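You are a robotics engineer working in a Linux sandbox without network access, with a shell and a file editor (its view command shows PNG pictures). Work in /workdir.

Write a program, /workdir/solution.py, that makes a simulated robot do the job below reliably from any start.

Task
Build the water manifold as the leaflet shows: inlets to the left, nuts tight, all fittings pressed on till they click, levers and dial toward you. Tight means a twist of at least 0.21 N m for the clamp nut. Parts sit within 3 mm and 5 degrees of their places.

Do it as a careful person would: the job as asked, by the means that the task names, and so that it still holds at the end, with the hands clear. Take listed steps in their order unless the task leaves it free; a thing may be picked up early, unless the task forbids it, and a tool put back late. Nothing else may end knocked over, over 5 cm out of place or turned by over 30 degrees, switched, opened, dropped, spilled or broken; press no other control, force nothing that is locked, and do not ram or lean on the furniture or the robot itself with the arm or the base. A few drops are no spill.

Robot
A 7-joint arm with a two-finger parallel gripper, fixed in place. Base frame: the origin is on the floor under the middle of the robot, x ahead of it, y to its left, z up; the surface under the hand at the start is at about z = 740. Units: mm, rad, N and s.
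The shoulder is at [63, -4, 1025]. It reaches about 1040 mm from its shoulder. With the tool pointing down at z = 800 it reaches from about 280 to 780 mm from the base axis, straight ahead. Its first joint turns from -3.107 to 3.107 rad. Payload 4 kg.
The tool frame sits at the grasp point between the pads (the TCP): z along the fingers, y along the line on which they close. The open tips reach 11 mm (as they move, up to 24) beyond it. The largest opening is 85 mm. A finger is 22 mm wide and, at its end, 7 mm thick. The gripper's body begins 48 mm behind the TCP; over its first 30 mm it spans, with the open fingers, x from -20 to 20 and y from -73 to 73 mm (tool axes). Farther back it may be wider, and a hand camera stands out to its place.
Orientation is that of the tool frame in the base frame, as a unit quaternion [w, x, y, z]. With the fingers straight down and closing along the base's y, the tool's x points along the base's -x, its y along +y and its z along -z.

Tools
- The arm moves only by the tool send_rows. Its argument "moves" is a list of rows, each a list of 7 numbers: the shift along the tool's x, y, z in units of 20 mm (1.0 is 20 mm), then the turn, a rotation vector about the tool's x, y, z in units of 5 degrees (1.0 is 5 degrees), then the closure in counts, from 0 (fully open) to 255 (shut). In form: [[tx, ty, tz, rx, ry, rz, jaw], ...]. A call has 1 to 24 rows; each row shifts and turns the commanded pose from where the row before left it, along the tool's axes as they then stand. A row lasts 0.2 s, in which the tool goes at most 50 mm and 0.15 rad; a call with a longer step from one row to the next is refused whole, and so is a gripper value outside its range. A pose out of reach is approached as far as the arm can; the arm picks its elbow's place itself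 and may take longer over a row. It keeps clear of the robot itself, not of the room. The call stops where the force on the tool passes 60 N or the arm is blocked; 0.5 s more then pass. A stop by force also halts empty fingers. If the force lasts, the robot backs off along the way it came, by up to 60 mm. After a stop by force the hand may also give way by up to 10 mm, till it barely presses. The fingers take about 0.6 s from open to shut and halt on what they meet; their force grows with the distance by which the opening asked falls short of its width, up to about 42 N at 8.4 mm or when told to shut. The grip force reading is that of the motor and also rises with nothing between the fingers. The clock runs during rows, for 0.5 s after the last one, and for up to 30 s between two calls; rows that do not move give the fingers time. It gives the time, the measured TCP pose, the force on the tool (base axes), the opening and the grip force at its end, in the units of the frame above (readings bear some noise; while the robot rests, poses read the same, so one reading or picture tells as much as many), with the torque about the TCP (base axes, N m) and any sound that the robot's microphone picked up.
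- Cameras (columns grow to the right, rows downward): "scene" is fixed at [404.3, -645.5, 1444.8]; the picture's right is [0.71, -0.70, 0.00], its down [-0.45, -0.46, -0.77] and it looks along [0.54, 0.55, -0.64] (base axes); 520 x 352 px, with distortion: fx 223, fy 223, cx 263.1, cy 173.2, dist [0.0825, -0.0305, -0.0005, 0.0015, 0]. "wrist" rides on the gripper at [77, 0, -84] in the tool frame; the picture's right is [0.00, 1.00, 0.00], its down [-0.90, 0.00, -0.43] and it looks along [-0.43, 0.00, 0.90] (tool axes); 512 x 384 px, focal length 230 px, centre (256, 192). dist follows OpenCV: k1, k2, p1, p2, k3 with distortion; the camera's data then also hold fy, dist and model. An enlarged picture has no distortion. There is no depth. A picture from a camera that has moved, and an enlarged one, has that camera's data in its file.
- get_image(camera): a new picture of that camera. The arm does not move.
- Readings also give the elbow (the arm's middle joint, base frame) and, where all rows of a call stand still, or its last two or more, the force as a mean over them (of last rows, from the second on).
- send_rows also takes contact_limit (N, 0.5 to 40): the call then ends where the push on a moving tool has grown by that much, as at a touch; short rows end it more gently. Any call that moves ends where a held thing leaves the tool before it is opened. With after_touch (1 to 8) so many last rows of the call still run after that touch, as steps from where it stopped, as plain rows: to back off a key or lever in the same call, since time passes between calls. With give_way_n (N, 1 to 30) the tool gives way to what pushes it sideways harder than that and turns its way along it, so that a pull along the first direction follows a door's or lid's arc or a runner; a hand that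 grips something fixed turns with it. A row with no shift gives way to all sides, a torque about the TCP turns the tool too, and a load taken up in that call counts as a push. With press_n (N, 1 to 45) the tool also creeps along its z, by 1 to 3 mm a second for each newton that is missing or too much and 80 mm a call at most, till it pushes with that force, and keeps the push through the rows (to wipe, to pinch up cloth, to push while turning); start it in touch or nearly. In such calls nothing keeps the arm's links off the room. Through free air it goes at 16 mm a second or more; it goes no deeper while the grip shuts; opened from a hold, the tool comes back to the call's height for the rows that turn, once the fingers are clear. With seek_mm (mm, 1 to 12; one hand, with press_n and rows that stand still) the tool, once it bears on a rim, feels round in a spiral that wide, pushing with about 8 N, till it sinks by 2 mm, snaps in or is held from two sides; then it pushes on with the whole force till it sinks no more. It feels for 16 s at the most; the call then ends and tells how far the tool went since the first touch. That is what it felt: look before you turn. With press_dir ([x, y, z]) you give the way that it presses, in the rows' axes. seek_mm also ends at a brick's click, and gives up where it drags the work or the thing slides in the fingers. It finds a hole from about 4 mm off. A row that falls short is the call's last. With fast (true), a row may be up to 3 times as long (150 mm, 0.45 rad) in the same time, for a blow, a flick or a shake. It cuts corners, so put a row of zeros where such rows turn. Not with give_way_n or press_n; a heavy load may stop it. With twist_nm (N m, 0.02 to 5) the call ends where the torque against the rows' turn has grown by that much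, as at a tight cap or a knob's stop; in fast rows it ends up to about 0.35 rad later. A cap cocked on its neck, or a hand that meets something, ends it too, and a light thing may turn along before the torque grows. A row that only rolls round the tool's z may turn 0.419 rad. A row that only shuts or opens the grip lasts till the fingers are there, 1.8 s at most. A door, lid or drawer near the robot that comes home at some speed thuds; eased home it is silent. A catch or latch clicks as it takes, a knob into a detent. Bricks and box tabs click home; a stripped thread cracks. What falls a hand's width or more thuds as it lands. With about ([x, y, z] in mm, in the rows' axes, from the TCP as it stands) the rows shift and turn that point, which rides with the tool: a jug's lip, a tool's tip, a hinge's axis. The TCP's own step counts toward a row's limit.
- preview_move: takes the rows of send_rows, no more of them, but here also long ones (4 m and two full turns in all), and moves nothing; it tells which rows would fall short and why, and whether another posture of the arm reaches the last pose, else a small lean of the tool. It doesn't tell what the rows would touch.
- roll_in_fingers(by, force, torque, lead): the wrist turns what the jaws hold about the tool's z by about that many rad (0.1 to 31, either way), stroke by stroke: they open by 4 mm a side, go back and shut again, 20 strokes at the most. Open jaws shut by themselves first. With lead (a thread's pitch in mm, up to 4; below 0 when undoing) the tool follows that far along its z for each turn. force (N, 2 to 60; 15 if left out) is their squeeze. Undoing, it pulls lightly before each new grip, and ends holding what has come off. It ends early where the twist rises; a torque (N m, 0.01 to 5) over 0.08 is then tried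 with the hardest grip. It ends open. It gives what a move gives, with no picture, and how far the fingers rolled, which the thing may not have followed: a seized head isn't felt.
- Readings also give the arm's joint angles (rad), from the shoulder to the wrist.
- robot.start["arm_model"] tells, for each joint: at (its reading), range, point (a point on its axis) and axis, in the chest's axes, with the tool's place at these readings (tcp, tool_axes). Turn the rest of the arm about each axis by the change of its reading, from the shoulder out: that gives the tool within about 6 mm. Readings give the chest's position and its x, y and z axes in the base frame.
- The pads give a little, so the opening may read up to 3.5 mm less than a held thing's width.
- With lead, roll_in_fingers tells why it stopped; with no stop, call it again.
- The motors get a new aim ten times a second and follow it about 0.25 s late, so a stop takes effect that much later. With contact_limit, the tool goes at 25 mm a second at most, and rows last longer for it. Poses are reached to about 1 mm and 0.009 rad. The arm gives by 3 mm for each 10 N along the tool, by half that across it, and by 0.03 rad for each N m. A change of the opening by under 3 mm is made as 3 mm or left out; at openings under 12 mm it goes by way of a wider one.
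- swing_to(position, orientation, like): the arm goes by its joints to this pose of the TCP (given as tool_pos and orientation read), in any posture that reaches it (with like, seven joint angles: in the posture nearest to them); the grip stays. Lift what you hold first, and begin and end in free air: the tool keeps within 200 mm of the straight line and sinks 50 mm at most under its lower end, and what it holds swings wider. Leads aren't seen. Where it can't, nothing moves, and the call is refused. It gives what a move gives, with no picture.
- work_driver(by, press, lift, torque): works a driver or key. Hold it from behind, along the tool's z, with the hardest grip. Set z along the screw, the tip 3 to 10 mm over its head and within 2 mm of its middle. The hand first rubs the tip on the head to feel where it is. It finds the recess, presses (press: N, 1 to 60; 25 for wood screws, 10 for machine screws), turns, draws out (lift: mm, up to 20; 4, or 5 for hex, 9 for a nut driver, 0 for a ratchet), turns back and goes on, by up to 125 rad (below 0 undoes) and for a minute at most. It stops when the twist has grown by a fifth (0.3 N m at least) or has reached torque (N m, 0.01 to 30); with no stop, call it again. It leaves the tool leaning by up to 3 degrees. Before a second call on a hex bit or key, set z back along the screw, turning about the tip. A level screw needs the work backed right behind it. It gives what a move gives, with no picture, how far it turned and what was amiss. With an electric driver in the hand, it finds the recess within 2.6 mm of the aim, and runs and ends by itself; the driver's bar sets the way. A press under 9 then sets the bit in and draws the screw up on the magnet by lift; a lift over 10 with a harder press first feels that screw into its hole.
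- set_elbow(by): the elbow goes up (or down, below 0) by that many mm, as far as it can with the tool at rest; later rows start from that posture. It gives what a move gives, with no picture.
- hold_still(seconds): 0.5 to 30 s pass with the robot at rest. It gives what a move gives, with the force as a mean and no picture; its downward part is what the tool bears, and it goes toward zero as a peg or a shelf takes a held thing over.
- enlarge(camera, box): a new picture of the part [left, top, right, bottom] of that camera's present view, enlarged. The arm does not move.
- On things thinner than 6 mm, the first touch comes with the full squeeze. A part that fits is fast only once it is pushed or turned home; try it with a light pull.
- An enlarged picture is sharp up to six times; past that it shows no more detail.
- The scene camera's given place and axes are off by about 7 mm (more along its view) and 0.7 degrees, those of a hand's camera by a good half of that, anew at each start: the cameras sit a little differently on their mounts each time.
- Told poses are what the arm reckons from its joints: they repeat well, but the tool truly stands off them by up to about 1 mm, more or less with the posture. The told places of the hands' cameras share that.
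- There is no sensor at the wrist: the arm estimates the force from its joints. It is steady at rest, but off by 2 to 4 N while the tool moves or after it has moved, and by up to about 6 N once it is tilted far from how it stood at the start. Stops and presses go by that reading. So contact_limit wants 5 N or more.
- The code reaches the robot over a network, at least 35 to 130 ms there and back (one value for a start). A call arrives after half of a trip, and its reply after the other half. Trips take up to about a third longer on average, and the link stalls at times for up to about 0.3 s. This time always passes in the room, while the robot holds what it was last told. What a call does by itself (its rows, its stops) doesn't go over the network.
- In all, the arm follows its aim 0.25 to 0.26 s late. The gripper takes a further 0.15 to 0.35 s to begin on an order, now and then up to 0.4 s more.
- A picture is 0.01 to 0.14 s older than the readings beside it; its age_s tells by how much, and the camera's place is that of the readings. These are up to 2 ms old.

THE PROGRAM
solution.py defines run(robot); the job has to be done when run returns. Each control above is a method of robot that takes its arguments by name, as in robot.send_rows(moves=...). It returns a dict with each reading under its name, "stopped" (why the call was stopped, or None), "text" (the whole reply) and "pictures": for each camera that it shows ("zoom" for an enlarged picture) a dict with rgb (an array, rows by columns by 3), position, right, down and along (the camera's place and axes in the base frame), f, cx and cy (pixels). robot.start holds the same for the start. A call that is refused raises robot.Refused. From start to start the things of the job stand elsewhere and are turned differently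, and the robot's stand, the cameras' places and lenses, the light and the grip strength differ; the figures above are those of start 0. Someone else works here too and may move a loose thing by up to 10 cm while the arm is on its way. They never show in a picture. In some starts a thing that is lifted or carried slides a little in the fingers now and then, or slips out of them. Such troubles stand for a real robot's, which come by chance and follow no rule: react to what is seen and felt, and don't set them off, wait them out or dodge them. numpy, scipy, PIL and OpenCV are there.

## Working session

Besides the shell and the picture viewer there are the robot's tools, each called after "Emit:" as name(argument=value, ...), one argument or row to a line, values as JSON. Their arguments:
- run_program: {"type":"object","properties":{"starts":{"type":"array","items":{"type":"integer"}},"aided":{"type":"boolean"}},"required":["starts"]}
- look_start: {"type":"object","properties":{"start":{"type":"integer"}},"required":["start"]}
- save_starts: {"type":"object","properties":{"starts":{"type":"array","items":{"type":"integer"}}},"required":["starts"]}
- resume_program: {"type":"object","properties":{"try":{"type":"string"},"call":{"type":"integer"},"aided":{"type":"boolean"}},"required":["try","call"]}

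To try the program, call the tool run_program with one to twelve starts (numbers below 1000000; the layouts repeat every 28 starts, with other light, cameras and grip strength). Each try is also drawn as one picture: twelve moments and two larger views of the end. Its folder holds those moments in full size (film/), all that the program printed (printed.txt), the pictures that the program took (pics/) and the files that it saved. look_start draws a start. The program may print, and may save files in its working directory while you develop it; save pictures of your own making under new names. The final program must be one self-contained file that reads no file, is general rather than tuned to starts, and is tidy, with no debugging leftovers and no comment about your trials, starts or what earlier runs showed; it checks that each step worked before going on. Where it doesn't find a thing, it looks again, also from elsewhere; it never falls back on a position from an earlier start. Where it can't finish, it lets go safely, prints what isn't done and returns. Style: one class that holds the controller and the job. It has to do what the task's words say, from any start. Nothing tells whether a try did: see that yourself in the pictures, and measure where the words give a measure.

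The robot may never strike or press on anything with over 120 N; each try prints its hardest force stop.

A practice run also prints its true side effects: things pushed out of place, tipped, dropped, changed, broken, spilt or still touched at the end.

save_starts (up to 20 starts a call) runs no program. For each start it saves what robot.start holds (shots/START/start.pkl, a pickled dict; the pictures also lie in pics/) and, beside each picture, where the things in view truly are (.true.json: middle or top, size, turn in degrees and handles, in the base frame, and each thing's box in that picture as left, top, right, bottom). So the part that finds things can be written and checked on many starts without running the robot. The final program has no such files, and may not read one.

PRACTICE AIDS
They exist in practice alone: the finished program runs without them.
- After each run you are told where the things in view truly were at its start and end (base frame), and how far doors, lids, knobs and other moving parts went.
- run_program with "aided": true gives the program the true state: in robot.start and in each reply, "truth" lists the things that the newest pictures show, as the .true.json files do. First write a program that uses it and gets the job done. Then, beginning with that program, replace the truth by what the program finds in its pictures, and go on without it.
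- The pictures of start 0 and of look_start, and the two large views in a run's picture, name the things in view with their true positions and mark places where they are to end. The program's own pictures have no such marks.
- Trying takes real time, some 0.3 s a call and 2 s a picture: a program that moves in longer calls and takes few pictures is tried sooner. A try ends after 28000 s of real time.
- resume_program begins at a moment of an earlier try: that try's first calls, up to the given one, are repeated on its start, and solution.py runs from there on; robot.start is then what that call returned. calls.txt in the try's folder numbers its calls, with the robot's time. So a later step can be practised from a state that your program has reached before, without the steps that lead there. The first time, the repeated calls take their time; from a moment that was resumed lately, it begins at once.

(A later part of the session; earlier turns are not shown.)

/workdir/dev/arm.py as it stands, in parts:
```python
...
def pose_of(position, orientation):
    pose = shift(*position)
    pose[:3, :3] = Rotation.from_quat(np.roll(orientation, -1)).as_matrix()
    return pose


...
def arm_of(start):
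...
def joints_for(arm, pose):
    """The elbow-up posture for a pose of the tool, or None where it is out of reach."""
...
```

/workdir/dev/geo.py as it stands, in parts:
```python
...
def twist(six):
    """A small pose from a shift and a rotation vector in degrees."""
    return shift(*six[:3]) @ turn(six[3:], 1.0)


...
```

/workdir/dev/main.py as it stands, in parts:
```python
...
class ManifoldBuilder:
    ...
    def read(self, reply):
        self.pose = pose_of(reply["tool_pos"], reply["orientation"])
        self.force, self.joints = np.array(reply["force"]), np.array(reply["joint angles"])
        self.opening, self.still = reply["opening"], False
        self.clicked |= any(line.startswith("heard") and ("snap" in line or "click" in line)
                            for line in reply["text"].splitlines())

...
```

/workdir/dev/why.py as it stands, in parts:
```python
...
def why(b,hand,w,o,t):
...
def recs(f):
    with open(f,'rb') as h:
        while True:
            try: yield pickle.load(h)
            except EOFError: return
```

```bash
cd /workdir; cat > /tmp/a6.py <<'E'
exec(open('/workdir/dev/why.py').read())
R=list(recs('/workdir/runs/029_start50/rec.pkl'));arm=arm_of(R[0])
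np.set_printoptions(precision=2,suppress=True,linewidth=200)
for i in range(315,331):
    c,a,r=R[i]
    if 'tool_pos' not in r: continue
    P=pose_of(r['tool_pos'],r['orientation']);print(i,c,len(a.get('moves',[])),r['tool_pos'],np.array(r['joint angles']),joints_for(arm,P),[l[:90] for l in r['text'].splitlines() if 'short' in l or 'stopped' in l])
    if i in (325,326):
        P=pose_of(R[i-1][2]['tool_pos'],R[i-1][2]['orientation'])
        for m in a['moves']:
            P=P@twist(np.r_[np.array(m[:3])*20,np.array(m[3:6])*5]);print('     ',P[:3,3].round(),joints_for(arm,P))
E
timeout 100 python3 /tmp/a6.py
```

```text
315 send_rows 3 [248.2, 278.5, 858.1] [ 0.51  0.31 -0.14  2.41 -1.02  0.38 -1.13] [ 0.63  0.3   0.    2.41 -1.08  0.43 -1.07] []
318 send_rows 1 [248.2, 278.6, 858.2] [ 0.51  0.31 -0.14  2.41 -1.02  0.38 -1.13] [ 0.63  0.3   0.    2.41 -1.07  0.43 -1.07] []
319 send_rows 3 [244.4, 302.5, 809.7] [ 0.09  0.68 -0.85  2.41 -1.41 -0.13 -0.74] [ 0.7   0.49  0.    2.43 -1.62  0.37 -0.55] []
320 send_rows 2 [244.4, 302.3, 808.4] [ 0.08  0.68 -0.85  2.41 -1.4  -0.14 -0.76] [ 0.7   0.49  0.    2.43 -1.62  0.37 -0.54] []
321 send_rows 10 [242.1, 321.7, 767.2] [ 0.09  0.94 -0.97  2.39 -1.1  -0.41 -1.01] [ 0.76  0.65  0.    2.41 -2.02  0.4  -0.18] []
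322 send_rows 2 [241.4, 321.1, 768.5] [ 0.09  0.94 -0.97  2.4  -1.11 -0.41 -1.01] [ 0.76  0.64  0.    2.42 -2.02  0.4  -0.17] []
323 send_rows 1 [241.4, 321.2, 768.4] [ 0.09  0.95 -0.98  2.4  -1.09 -0.42 -1.02] [ 0.76  0.64  0.    2.42 -2.05  0.4  -0.15] []
324 send_rows 4 [241.7, 321.4, 793.1] [ 0.1   0.81 -0.95  2.39 -1.25 -0.3  -0.92] [ 0.76  0.55  0.    2.41 -1.81  0.36 -0.4 ] []
325 send_rows 24 [412.4, 263.7, 889.8] [-0.59  1.44 -1.75  1.99 -1.99 -1.01  1.66] [ 0.17  0.53  0.    2.02 -0.99  0.88  0.49] []
      [242. 321. 817.] [ 0.76  0.47  0.    2.4  -1.55  0.35 -0.68]
      [242. 321. 841.] [ 0.76  0.39  0.    2.37 -1.28  0.37 -0.97]
      [242. 321. 865.] [ 0.76  0.32  0.    2.34 -1.05  0.41 -1.22]
      [242. 321. 889.] [ 0.76  0.25  0.    2.31 -0.87  0.47 -1.41]
      [242. 321. 889.] [ 0.76  0.25  0.    2.31 -0.87  0.47 -1.41]
      [251. 318. 889.] [ 0.72  0.26  0.    2.3  -0.88  0.49 -1.3 ]
      [260. 315. 889.] [ 0.68  0.27  0.    2.29 -0.89  0.52 -1.2 ]
      [269. 312. 889.] [ 0.64  0.29  0.    2.27 -0.89  0.54 -1.09]
      [278. 309. 889.] [ 0.6   0.3   0.    2.26 -0.9   0.57 -0.99]
      [287. 306. 889.] [ 0.57  0.31  0.    2.24 -0.9   0.59 -0.88]
      [296. 303. 889.] [ 0.53  0.33  0.    2.23 -0.91  0.62 -0.78]
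      [305. 300. 889.] [ 0.5   0.34  0.    2.21 -0.91  0.64 -0.68]
      [314. 297. 889.] [ 0.47  0.36  0.    2.2  -0.91  0.66 -0.58]
      [323. 294. 889.] [ 0.43  0.37  0.    2.18 -0.92  0.68 -0.48]
      [332. 291. 889.] [ 0.4   0.39  0.    2.16 -0.92  0.71 -0.38]
      [341. 288. 889.] [ 0.37  0.41  0.    2.15 -0.93  0.73 -0.28]
      [350. 285. 889.] [ 0.35  0.42  0.    2.13 -0.94  0.75 -0.18]
      [359. 282. 889.] [ 0.32  0.44  0.    2.11 -0.94  0.77 -0.09]
      [368. 279. 889.] [ 0.29  0.45  0.    2.1  -0.95  0.79  0.01]
      [377. 276. 889.] [ 0.26  0.47  0.    2.08 -0.96  0.81  0.11]
      [386. 273. 889.] [ 0.24  0.49  0.    2.06 -0.97  0.83  0.2 ]
      [395. 270. 889.] [ 0.21  0.5   0.    2.05 -0.97  0.85  0.3 ]
      [404. 267. 889.] [ 0.19  0.52  0.    2.03 -0.98  0.86  0.4 ]
      [413. 264. 889.] [ 0.17  0.54  0.    2.01 -0.99  0.88  0.49]
326 send_rows 24 [549.6, 217.2, 888.3] [-0.5   2.08 -2.4   1.77 -1.59 -1.51  3.06] [-0.09  0.79  0.    1.78 -1.24  1.1   1.97] ['out of reach, approached as far as the arm can: row 16 (row 16: joint 7 at its end (1 is a']
      [421. 261. 890.] [ 0.15  0.55  0.    2.   -1.01  0.89  0.58]
      [430. 258. 890.] [ 0.13  0.56  0.    1.98 -1.02  0.91  0.68]
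      [439. 255. 890.] [ 0.11  0.58  0.    1.97 -1.03  0.93  0.78]
      [448. 252. 890.] [ 0.09  0.6   0.    1.95 -1.04  0.94  0.87]
      [457. 248. 890.] [ 0.07  0.61  0.    1.94 -1.06  0.96  0.97]
      [466. 245. 890.] [ 0.05  0.63  0.    1.92 -1.07  0.97  1.06]
      [475. 242. 890.] [ 0.03  0.65  0.    1.91 -1.08  0.99  1.16]
      [484. 239. 890.] [ 0.01  0.66  0.    1.89 -1.1   1.    1.26]
      [493. 236. 890.] [-0.    0.68  0.    1.87 -1.12  1.02  1.35]
      [502. 233. 890.] [-0.02  0.7   0.    1.86 -1.13  1.03  1.45]
      [511. 230. 890.] [-0.03  0.71  0.    1.85 -1.15  1.04  1.55]
      [520. 227. 890.] [-0.05  0.73  0.    1.83 -1.17  1.06  1.64]
      [529. 224. 890.] [-0.06  0.75  0.    1.82 -1.19  1.07  1.74]
      [538. 221. 890.] [-0.07  0.76  0.    1.8  -1.21  1.08  1.84]
      [547. 218. 890.] [-0.09  0.78  0.    1.79 -1.23  1.09  1.94]
      [556. 215. 890.] [-0.1   0.79  0.    1.78 -1.25  1.1   2.04]
      [565. 212. 890.] [-0.11  0.81  0.    1.76 -1.27  1.11  2.13]
      [574. 209. 890.] [-0.12  0.83  0.    1.75 -1.3   1.12  2.23]
      [583. 206. 891.] [-0.13  0.84  0.    1.74 -1.32  1.13  2.33]
      [592. 203. 891.] [-0.14  0.86  0.    1.73 -1.34  1.14  2.43]
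      [601. 200. 891.] [-0.15  0.87  0.    1.71 -1.37  1.15  2.53]
      [601. 200. 891.] [-0.15  0.87  0.    1.71 -1.37  1.15  2.53]
      [601. 200. 867.] [-0.15  0.92  0.    1.71 -1.39  1.14  2.58]
      [601. 200. 843.] [-0.15  0.97  0.    1.71 -1.41  1.14  2.63]
327 send_rows 1 [549.6, 217.1, 888.6] [-0.5   2.08 -2.4   1.77 -1.59 -1.51  3.06] [-0.09  0.79  0.    1.78 -1.24  1.1   1.97] []
328 set_elbow 0 [549.6, 217.1, 888.6] [-0.5   2.08 -2.4   1.77 -1.59 -1.51  3.06] [-0.09  0.79  0.    1.78 -1.24  1.1   1.97] []
329 send_rows 5 [549.6, 217.1, 887.9] [-0.39  2.15 -2.58  1.77 -1.5  -1.66  3.06] [-0.09  0.79  0.    1.78 -1.24  1.1   1.97] ['out of reach, approached as far as the arm can: row 1 (row 1: joint 7 at its end (1 is at ']
330 send_rows 6 [549.3, 217.0, 948.0] [-0.45  1.97 -2.49  1.74 -1.63 -1.58  2.97] [-0.09  0.67  0.    1.76 -1.17  1.15  1.82] []
```

```bash
cd /workdir; ls dev; wc -l dev/*.py; cat dev/build.sh
```

```text
acc.py
arm.py
base.py
build.sh
d1.py
d2.py
d3.py
devlog.py
dims.py
e1.py
e2.py
e3.py
e4.py
e5.py
ed.py
exp.py
find.py
find_old.py
geo.py
lay.py
main.py
mont.py
parts.py
replay.py
sum.sh
t1.py
t2.py
t3.py
tri.py
why.py
    11 dev/acc.py
    67 dev/arm.py
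    78 dev/base.py
    25 dev/d1.py
    63 dev/d2.py
    15 dev/d3.py
    65 dev/devlog.py
    42 dev/dims.py
    15 dev/e1.py
    33 dev/e2.py
     9 dev/e3.py
    20 dev/e4.py
    25 dev/e5.py
     8 dev/ed.py
    43 dev/exp.py
   171 dev/find.py
   117 dev/find_old.py
   257 dev/geo.py
    30 dev/lay.py
  1004 dev/main.py
    13 dev/mont.py
   216 dev/parts.py
    27 dev/replay.py
    35 dev/t1.py
     9 dev/t2.py
    35 dev/t3.py
    32 dev/tri.py
    38 dev/why.py
  2503 total
#!/bin/bash
# build.sh [final | "python lines for the dev build"]
cd /workdir/dev
if [ "$1" = final ]; then cat head.py geo.py arm.py parts.py find.py main.py | grep -v '  #D$' > ../solution.py
else { echo "import os;os.environ['OPENBLAS_NUM_THREADS']='1'"; cat geo.py arm.py parts.py find.py main.py devlog.py; echo "$1"; } > ../solution.py; fi
python3 -m py_compile ../solution.py
```

```bash
cd /workdir; sed -n 1,420p dev/main.py
```

```text
# ---------------------------------------------------------------- the controller and the job

HOVER = 100.0           # how far back along its fingers the hand stands to look at a thing
NUT_TORQUE = 0.35       # N m
THREAD_LEAD = 1.25
SURVEYS = (dict(azimuths=(15, -15, -45, 45, 75), radius=570), dict(azimuths=(-60, -30, 0, 25, 50, 75), radius=500))
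SURVEY_HEIGHT = 1110.0
CLEAR_HEIGHT = 270.0    # over the table: from there the arm may swing by its joints
EASY, BEARABLE = 8.0, 14.0      # burdens of a pose of the hand

# How far a fit may change a pose: shift, turn, and roll about the thing's own axis.
RESTING = (5, 5, 0.01, 0.01, 0.01, 10, 0.01)
LYING = (5, 5, 0.3, 1, 1, 10, 10)
PROPPED = (5, 5, 3, 6, 6, 10, 5)
LEANING = (20, 20, 0.01, 0.01, 4, 6, 0.01)
SEATED = (2, 2, 0.01, 0.01, 0.01, 0.5, 0.01)
IN_HAND = (0.5, 0.3, 0.5, 0.3, 0.5, 0.5)
SLID = (0.5, 0.5, 4, 1, 8, 1)
BAR_IN_HAND = (0.1, 2, 0.5, 0.01, 0.1, 0.5)
BAR_SLID = (0.5, 2, 4, 0.01, 8, 0.5)
ON_SPIGOT = (0.3, 0.3, 4, 0.3, 0.3, 10, 0.01)
MOUNTED = (5, 5, 6, 0.6, 0.6, 0.6, 10, 10, 2)      # the camera on the hand, and the board on the table


class ManifoldBuilder:
    """Finds the parts with the wrist camera and builds the manifold step by step.

    InterruptedError means that a move or a check went wrong and the step is to be tried again;
    RuntimeError means that the job cannot go on.
    """

    def __init__(self, robot):
        self.robot = robot
        self.arm = arm_of(robot.start)
        self.axis = self.arm.points[0, :2]
        self.mount = np.eye(4)          # the camera's true pose in its told pose
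        self.tints, self.plain = [], None
        self.table = 740.0
        self.things = []
        self.top = self.room = None     # the sides of the known table top and of the room known to be free
        self.lost = []                  # things that went astray, each where it was last
        self.used = []                  # where things were set down in the present step
        self.blocked = []               # poses that the hand did not get to in the present step
        self.held = self.hold = self.grasp = None
        self.jaw = 0.0
        self.clicked = False
        self.read(robot.start)

    # ------------------------------------------------------------ moving

    def read(self, reply):
        self.pose = pose_of(reply["tool_pos"], reply["orientation"])
        self.force, self.joints = np.array(reply["force"]), np.array(reply["joint angles"])
        self.opening, self.still = reply["opening"], False
        self.clicked |= any(line.startswith("heard") and ("snap" in line or "click" in line)
                            for line in reply["text"].splitlines())

    def call(self, control, **arguments):
        reply = getattr(self.robot, control)(**arguments)
        if "tool_pos" in reply:
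            self.read(reply)
        DEV.call(self, control, arguments, reply)  #D
        if self.held is not None and self.opening < self.hold.width - 5:
            dropped, self.held = self.held, None
            LOG("DROP", dropped.kind.name, self.pose[:3, 3])  #D
            self.place(dropped, self.pose @ self.grasp)
            self.lose(dropped)
            raise InterruptedError
        return reply

    def rows_to(self, poses, stride):
        rows, last = [], self.pose
        for pose in poses:
            offset, rotation, axes = pose[:3, 3] - last[:3, 3], untwist(inverse(last) @ pose)[3:], last[:3, :3]
            count = int(max(np.linalg.norm(offset) / stride, np.linalg.norm(rotation) / 8)) + 1
            for _ in range(count):
                rows.append([*(offset @ axes / count / 20), *(rotation / count / 5), self.jaw])
                axes = axes @ turn(rotation, 1 / count)[:3, :3]
            last = pose
        return rows + [[0] * 6 + [self.jaw]]

    def send(self, rows, **options):
        """Tells whether all rows ran."""
        rows = np.array(rows, float).tolist()
        return all(self.call("send_rows", moves=rows[first:first + 24], **options)["stopped"] is None
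                   for first in range(0, len(rows), 24))

    def off(self, pose):
        """How far the hand is from a pose, a degree counting as a millimetre."""
        return np.linalg.norm(untwist(inverse(self.pose) @ pose))

    def move(self, *poses, stride=35, within=np.inf):
        """Goes straight through the poses, and corrects till it is near enough to the last."""
        for attempt in range(4):
            if not self.send(self.rows_to(poses[-1:] if attempt else poses, stride)):
                raise InterruptedError
            if self.off(poses[-1]) < within:
                break

    def touch(self, pose, limit=7, stride=3):
        """Creeps to a pose, or till it meets something."""
        self.send(self.rows_to([pose], stride), contact_limit=limit)

    def nudge(self, offset):
        self.send(self.rows_to([shift(*offset) @ self.pose], 40))

    def relax(self, rest, keep=0.0):
        """Rises till the hand hardly presses."""
        for _ in range(4):
            excess = self.force[2] - rest[2] - keep
            if excess < 3:
                break
            self.nudge((0, 0, excess / 3))

    def set_jaw(self, opening):
        jaw = float(np.clip(3 * (85 - opening), 0, 255))
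        if jaw != self.jaw:
            self.jaw = jaw
            self.send([[0] * 6 + [jaw]])

    def raised(self, pose, height, radius=np.inf):
        """A reachable pose at least so high over the table and at most so far out."""
        out = np.r_[pose[:2, 3] - self.axis, 0]
        lifted = shift(0, 0, max(0, self.table + height - pose[2, 3])) @ pose
        inward = max(0, np.linalg.norm(out) - radius)
        for extra in sorted(range(-160, 300, 20), key=abs):
            moved = shift(*(-(inward + extra) * unit(out))) @ lifted
            if joints_for(self.arm, moved) is not None:
                return moved
        return None

    def hover(self, hand):
        """Where the hand stands back to look at what it is to take; a little aside where the reach is short."""
        back, out = hand @ shift(0, 0, -HOVER), unit(np.r_[hand[:2, 3] - self.axis, 0])
        poses = (shift(*(aside * out)) @ back for aside in (0, -15, -30, 15, 30))
        return next((pose for pose in poses if joints_for(self.arm, pose) is not None), back)

    def swing(self, first, last):
        """Poses from one to another. The tool turns as the joints would turn it, and goes straight where it can."""
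        begin, end, offset = joints_for(self.arm, first), joints_for(self.arm, last), last[:3, 3] - first[:3, 3]
        parts = np.linspace(0, 1, int(max(np.abs(end - begin).max() / 0.1, np.linalg.norm(offset) / 30)) + 2)
        joints = begin + np.outer(parts, end - begin)
        curved = [forward(self.arm, posture)[0] for posture in joints]
        straight = [shift(*(first[:3, 3] + part * offset - pose[:3, 3])) @ pose for part, pose in zip(parts, curved)]
        postures = [joints_for(self.arm, pose) for pose in straight]
        if any(posture is None for posture in postures) or np.abs(postures - joints).max() > 0.6:
            return curved
        return straight

    def room_at(self, pose):
        """How clear of the table and the things on it the hand and what it holds are at a pose."""
        width = int(self.opening) + 1
        bodies = [(hand_form(width, width), pose)] + ([(self.held.kind.form, pose @ self.grasp)] if self.held else [])
        lowest = min(apply(at, form.corners)[:, 2].min() for form, at in bodies)
        return min((lowest - self.table) / 2.5, *(self.gap(form, at, [self.held]) for form, at in bodies))

    def path(self, goal):
        """The lowest way up, across and down to a pose that keeps clear of everything, or None."""
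        tight = min(3, self.room_at(self.pose) - 2, self.room_at(goal) - 2)
        for least, radius, height in product((15, 5), (np.inf, 480), (0, 65, 90, 115, 150, 200, 260, 370)):
            first, last = self.raised(self.pose, height, radius), self.raised(goal, height, radius)
            if first is not None and last is not None and min(self.room_at(first), self.room_at(last)) >= least:
                up, across, down = between(self.pose, first), self.swing(first, last), between(last, goal)
                if (all(self.room_at(pose) >= least for pose in across)
                        and all(self.room_at(pose) >= tight for pose in up + down)):
                    return up + across + [last] + down
        LOG("NOPATH", tight, goal[:3, 3])  #D
        return None

    def travel(self, goal):
        """Goes to a pose with the elbow up."""
        posture = joints_for(self.arm, self.pose)
        awry = abs(self.joints[2]) > 1.5 or posture is not None and np.abs(self.joints - posture).max() > 1.3
        way = None if awry else self.path(goal)
        if way is None:
            LOG("AWRY", self.joints)  #D
            self.rise(np.clip(heading(self.pose[:3, 3]), -15, 45))
            way = self.path(goal)
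        if way is not None:
            self.move(*way, stride=48)
            if abs(self.joints[2]) > 0.7 or self.off(goal) > 6:
                self.call("set_elbow", by=150)
                self.move(goal)
        if self.off(goal) > 6:
            self.blocked.append(goal)
            raise InterruptedError

    def rise(self, azimuth):
        """Goes up to the height of the survey and takes on the posture that the plans count on."""
        goal = turn(Z, azimuth) @ hand_at((SURVEYS[0]["radius"], 0, SURVEY_HEIGHT + 10), 0, 25)
        above = self.raised(self.pose, CLEAR_HEIGHT, SURVEYS[0]["radius"])
        if above is None:
            above = shift(0, 0, max(0, self.table + CLEAR_HEIGHT - self.pose[2, 3])) @ self.pose
        if self.off(above) > 10:
            self.move(above)
        orientation = np.roll(Rotation.from_matrix(goal[:3, :3]).as_quat(), 1)
        self.call("swing_to", position=goal[:3, 3].tolist(), orientation=orientation.tolist(),
                  like=joints_for(self.arm, goal).tolist())

    # ------------------------------------------------------------ looking

    def photograph(self, box=None):
        """A picture from the wrist, or an enlarged part of the last one, with the fingers masked off."""
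        if box is None:
            picture = self.call("get_image", camera="wrist")["pictures"]["wrist"]
            pixels = picture["rgb"][::4, ::4].reshape(-1, 3).astype(float)
            light = pixels.mean(1)
            lit = light > 0.45 * np.percentile(light, 80)
            if self.pose[2, 3] > SURVEY_HEIGHT - 20:
                self.tints.append(np.median(pixels[lit] / light[lit, None], 0))
            grey = np.median(self.tints, 0) * np.median(light[lit])
        else:
            left, top, right, bottom = box = [int(side) for side in box]
            picture = self.call("enlarge", camera="wrist", box=box)["pictures"]["zoom"]
            grey = self.plain.grey * picture["rgb"].mean() / self.plain.rgb[top:bottom, left:right].mean()
        rgb, told = picture["rgb"], shift(*picture["position"])
        told[:3, :3] = Rotation.from_matrix(np.array([picture["right"], picture["down"], picture["along"]]).T).as_matrix()
        view = Record(rgb=rgb, grey=grey, tones=tones_of(rgb, grey), f=picture["f"], size=np.array(rgb.shape[1::-1]),
                      centre=np.array([picture["cx"], picture["cy"]]) - 0.5, told=told, pose=told @ self.mount)
        clear, width = np.ones(rgb.shape[:2], np.uint8), int(self.opening)
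        for _, corners in hand_form(width, width).solids[4:]:
            marks = project(view, apply(inverse(view.pose) @ self.pose, np.maximum(corners, (-99, -99, -92))))
            cv2.fillConvexPoly(clear, cv2.convexHull(np.clip(marks, -3e3, 3e3).astype(np.int32)), 0)
        border = 5 if self.held else int(view.f / 25) | 1
        view.clear = cv2.erode(clear, np.ones((border, border)), borderValue=0)
        if box is None:
            self.plain, self.still = view, True
        return view

    def look_at(self, kind, *poses):
        """A picture and, of a small thing, an enlarged one that shows it at the given poses."""
        plain = self.photograph()
        if kind.form.radius > 150:
            return [plain]
        marks = np.vstack([project(plain, apply(inverse(plain.pose) @ pose, kind.form.corners)) for pose in poses])
        scale = np.clip(np.max((np.ptp(marks, axis=0) + 36) / plain.size), 0.25, 0.9)
        size = np.round(scale * plain.size / (4, 3)).min() * np.array((4, 3))
        corner = np.clip(np.round((marks.min(0) + marks.max(0) - size) / 2), 0, plain.size - size)
        return [plain, self.photograph([*corner, *(corner + size)])]

    def overview(self):
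        plain = self.photograph()
        width, height = plain.size
        return [plain] + [self.photograph((width / 4, top, 3 * width / 4, top + height / 2)) for top in (0, 0.44 * height)]

    def survey(self, azimuths, radius):
        self.set_jaw(85)
        views = []
        for azimuth in azimuths:
            self.travel(turn(Z, azimuth) @ hand_at((radius, 0, SURVEY_HEIGHT), 0, 25))
            views += self.overview()
        return views

    def hiders(self, view, form, pose, skip):
        """The things that may stand between a camera and a shape, with their poses in the camera."""
        eye, middle, found = view.pose[:3, 3], apply(pose, form.middle), []
        lowest = apply(pose, form.corners)[:, 2].min()
        for other in self.things:
            at = self.pose @ self.grasp if other is self.held else other.pose
            corners = apply(at, other.kind.form.corners)
            aside = np.linalg.norm(np.cross(apply(at, other.kind.form.middle) - eye, unit(middle - eye)))
            if other is not skip and aside < form.radius + other.kind.form.radius and corners[:, 2].max() > lowest:
                found.append((other.kind.form, inverse(view.pose) @ at))
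        return found

    def fit(self, kind, pose, views, spread=None, reaches=(5, 3, 1.5, 1), skip=None, frame=None):
        """Moves a pose, along the axes of a frame, till the shape lies on the pictures. Also gives how well it does."""
        spread = spread or (RESTING if upright(pose) else LYING)
        frame = shift(*apply(pose, kind.form.middle * Z)) if frame is None else frame
        inner = inverse(frame) @ pose

        def moved(values):
            return frame @ twist(values[:6]) @ inner @ turn(Z, values[6])

        sights = [(kind.form, view, lambda values, back=inverse(view.pose): back @ moved(values),
                   self.hiders(view, kind.form, pose, skip)) for view in views]
        values, found = align(sights, np.zeros(7), spread, reaches)
        DEV.fit(self, kind, moved(values), views, values, found)  #D
        return moved(values), found

    @staticmethod
    def share_shown(view, kind, pose):
        return shown(view, apply(inverse(view.pose) @ pose, kind.cloud[::5])).mean()

    def locate(self, kind, pose, views, skip=None, spread=None):
        """Fits a thing, from a rough pose, in those pictures of a survey that show it best."""
        def worth(view):
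            return self.share_shown(view, kind, pose) ** 4 * view.f / np.linalg.norm(view.pose[:3, 3] - pose[:3, 3])

        views = sorted(views, key=worth, reverse=True)
        if kind.name == "leaflet":
            return self.fit(kind, pose, views[:4], LEANING, (14, 10, 6, 3, 2), skip, pose)
        reaches = (12, 8, 5, 3, 1.5) if kind.form.radius > 150 else (5, 3, 1.5, 1)
        return self.fit(kind, pose, views[:1], spread, reaches, skip)

    def locate_propped(self, kind, pose, views):
        """Fits a thing that may rest with one end on something else."""
        middle, tilt = apply(pose, kind.form.middle), np.degrees(9 / kind.form.radius)
        starts = [pose] + [shift(*(middle + 8 * Z)) @ turn(axis, tilt) @ shift(*-middle) @ pose
                           for axis in (X, -X, Y, -Y)]
        return max((self.locate(kind, start, views, spread=PROPPED) for start in starts), key=lambda fit: fit[1])

    def place(self, thing, pose):
        thing.pose, thing.cloud = pose, apply(pose, thing.kind.cloud)
        thing.low, thing.high = thing.cloud.min(0), thing.cloud.max(0)
        thing.middle = apply(pose, thing.kind.form.middle)

    def lose(self, thing):
        self.things = [other for other in self.things if other is not thing]
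        self.lost.append(thing)

    def named(self, name):
        return [thing for thing in self.things if thing.kind.name == name]

    def missing(self):
        return [kind for kind in KINDS.values() if len(self.named(kind.name)) < kind.count]

    def candidates(self, chart, kind, views, upset):
        """Fitted poses that a missing thing may have, with their ratings."""
        out = np.linalg.norm(chart.points[..., :2] - self.axis, axis=2)
        allowed, most = (out > 200) & (out < 980), kind.count - len(self.named(kind.name)) + 5
        floors = [(self.table, allowed)]
        for board in self.named("board"):
            on_board = np.all(np.abs(apply(inverse(board.pose), chart.points)[..., :2]) < BOARD_HALF, axis=2)
            floors = [(self.table, allowed & ~on_board), (self.table + BOARD_TOP, on_board)]
            allowed = allowed & (out > np.linalg.norm(board.middle[:2] - self.axis))
        if kind.keys:
            guesses = search(chart, kind, kind.usual, *floors[0], most)
        else:
            guesses = search_leaflet(chart, self.table, allowed)
        if upset and kind.pinches:
            searches = [([rest], *floor) for floor in floors for rest in kind.rests][len(kind.usual):]
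            guesses += [(score - 0.08, pose) for how in searches for score, pose in search(chart, kind, *how, 2)]
            last = [(0.5, thing.pose) for thing in self.lost if thing.kind is kind]
            for score, guess in sorted(guesses, key=lambda guess: -guess[0])[:2] + last[-1:]:
                pose, found = self.locate_propped(kind, guess, views)
                yield score + found - 0.15, pose
        for score, guess in guesses:
            pose, found = self.locate(kind, guess, views)
            yield score + found, pose

    def find(self, views, middle=(420, 0), half=(580, 900), upset=True, kinds=None):
        """Looks for the missing things in pictures of the table; for upset ones, also on the board."""
        chart = chart_of(views, (*middle[:2], self.table + BOARD_TOP), half)
        for thing in self.things:
            cover(chart, thing.kind.form.solids[upset and thing.kind.name == "board":], thing.pose)
        for kind in [kind for kind in self.missing() if kinds is None or kind.name in kinds]:
            rated = sorted(self.candidates(chart, kind, views, upset), key=lambda item: -item[0])
            LOG("find", kind.name, [(r, int(np.degrees(np.arccos(np.clip(p[2, 2], -1, 1))))) for r, p in rated[:kind.count + 2]])  #D
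            for rating, pose in rated:
                thing = Record(kind=kind, loose=bool(kind.pinches), seen=views[0])
                self.place(thing, pose)
                taken = any(distance(other.kind.form, apply(inverse(other.pose), [thing.middle]))[0] < 4
                            for other in self.things)
                if len(self.named(kind.name)) < kind.count and rating > (0.9 if kind.name == "board" else 1.05) and not taken:
                    self.things.append(thing)
                    cover(chart, kind.form.solids, pose)
        DEV.chart(self, chart)  #D

    def calibrate(self, views):
        """Learns how the camera sits on the hand from the board, seen from several sides, and feels the board's height."""
        board = self.named("board")[0]
        if board.pose[:2, 0] @ (board.pose[:2, 3] - self.axis) < 0:
            self.place(board, board.pose @ turn(Z, 180))
        centre, ahead = board.pose[:3, 3], heading(board.pose[:2, 3] - self.axis)
        views = [view for view in views if self.share_shown(view, board.kind, board.pose) > 0.6]
        for yaw, height in ((90, 200), (90, 95), (0, 130), (-90, 200), (-90, 95)):
            self.travel(hand_at(centre + height * Z, ahead + yaw))
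            views.append(self.photograph())
        self.set_jaw(0)
        low = hand_at(centre + (BOARD_TOP + fingertip(0)) * Z, ahead - 90)
        self.move(shift(0, 0, 25) @ low)
        self.touch(shift(0, 0, -25) @ low, limit=6, stride=2)
        felt = self.pose[2, 3] - low[2, 3]
        self.move(shift(0, 0, HOVER) @ low)
        self.table += felt
        for thing in self.things:
            self.place(thing, shift(0, 0, felt) @ thing.pose)

        def board_at(values):
            return board.pose @ twist([values[6], values[7], 0, 0, 0, values[8]])

        sights = [(board.kind.form, view, lambda values, told=view.told: inverse(told @ twist(values[:6])) @ board_at(values),
                   self.hiders(view, board.kind.form, board.pose, board)) for view in views]
        along = (inverse(board.pose) @ views[0].told)[:2, :2]
        starts = [np.r_[aside, 0, 0, 0, 0, along @ aside, 0] for aside in product((0, 6, -6, 12, -12), repeat=2)]
        values, _ = max((align(sights, start, MOUNTED, (11, 7, 4, 2, 1.5)) for start in starts), key=lambda fit: fit[1])
        values, found = align(sights, values, MOUNTED, (4, 2.5, 1.5, 1.5, 1, 1))
        LOG("calibrate", felt, values, found, len(views))  #D
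        if found < 0.45:
            raise InterruptedError
        self.mount = twist(values[:6])
        self.place(board, board_at(values))

    def take_stock(self):
        """Surveys the table and finds the board, the leaflet and all parts."""
        self.things = []
        self.rise(SURVEYS[0]["azimuths"][0])
        for plan in SURVEYS:
            views = self.survey(**plan)
            self.find(views, upset=False, kinds=("board", "red bar", "blue bar", "leaflet"))
            if self.named("board") and self.named("leaflet"):
                break
        else:
            raise RuntimeError("the board or the leaflet is not to be seen")
        self.calibrate(views)
        for view in views:
            view.pose = view.told @ self.mount
        for thing in self.things[1:]:
            self.place(thing, self.locate(thing.kind, thing.pose, views, thing)[0])
        self.find(views, upset=False)
        if self.missing():
            self.find(self.survey(**SURVEYS[1]), upset=False)
        self.bound()
        return True

    def bound(self):
        """The table reaches at least as far as the things on it, and no wall stands between them and the robot."""
```

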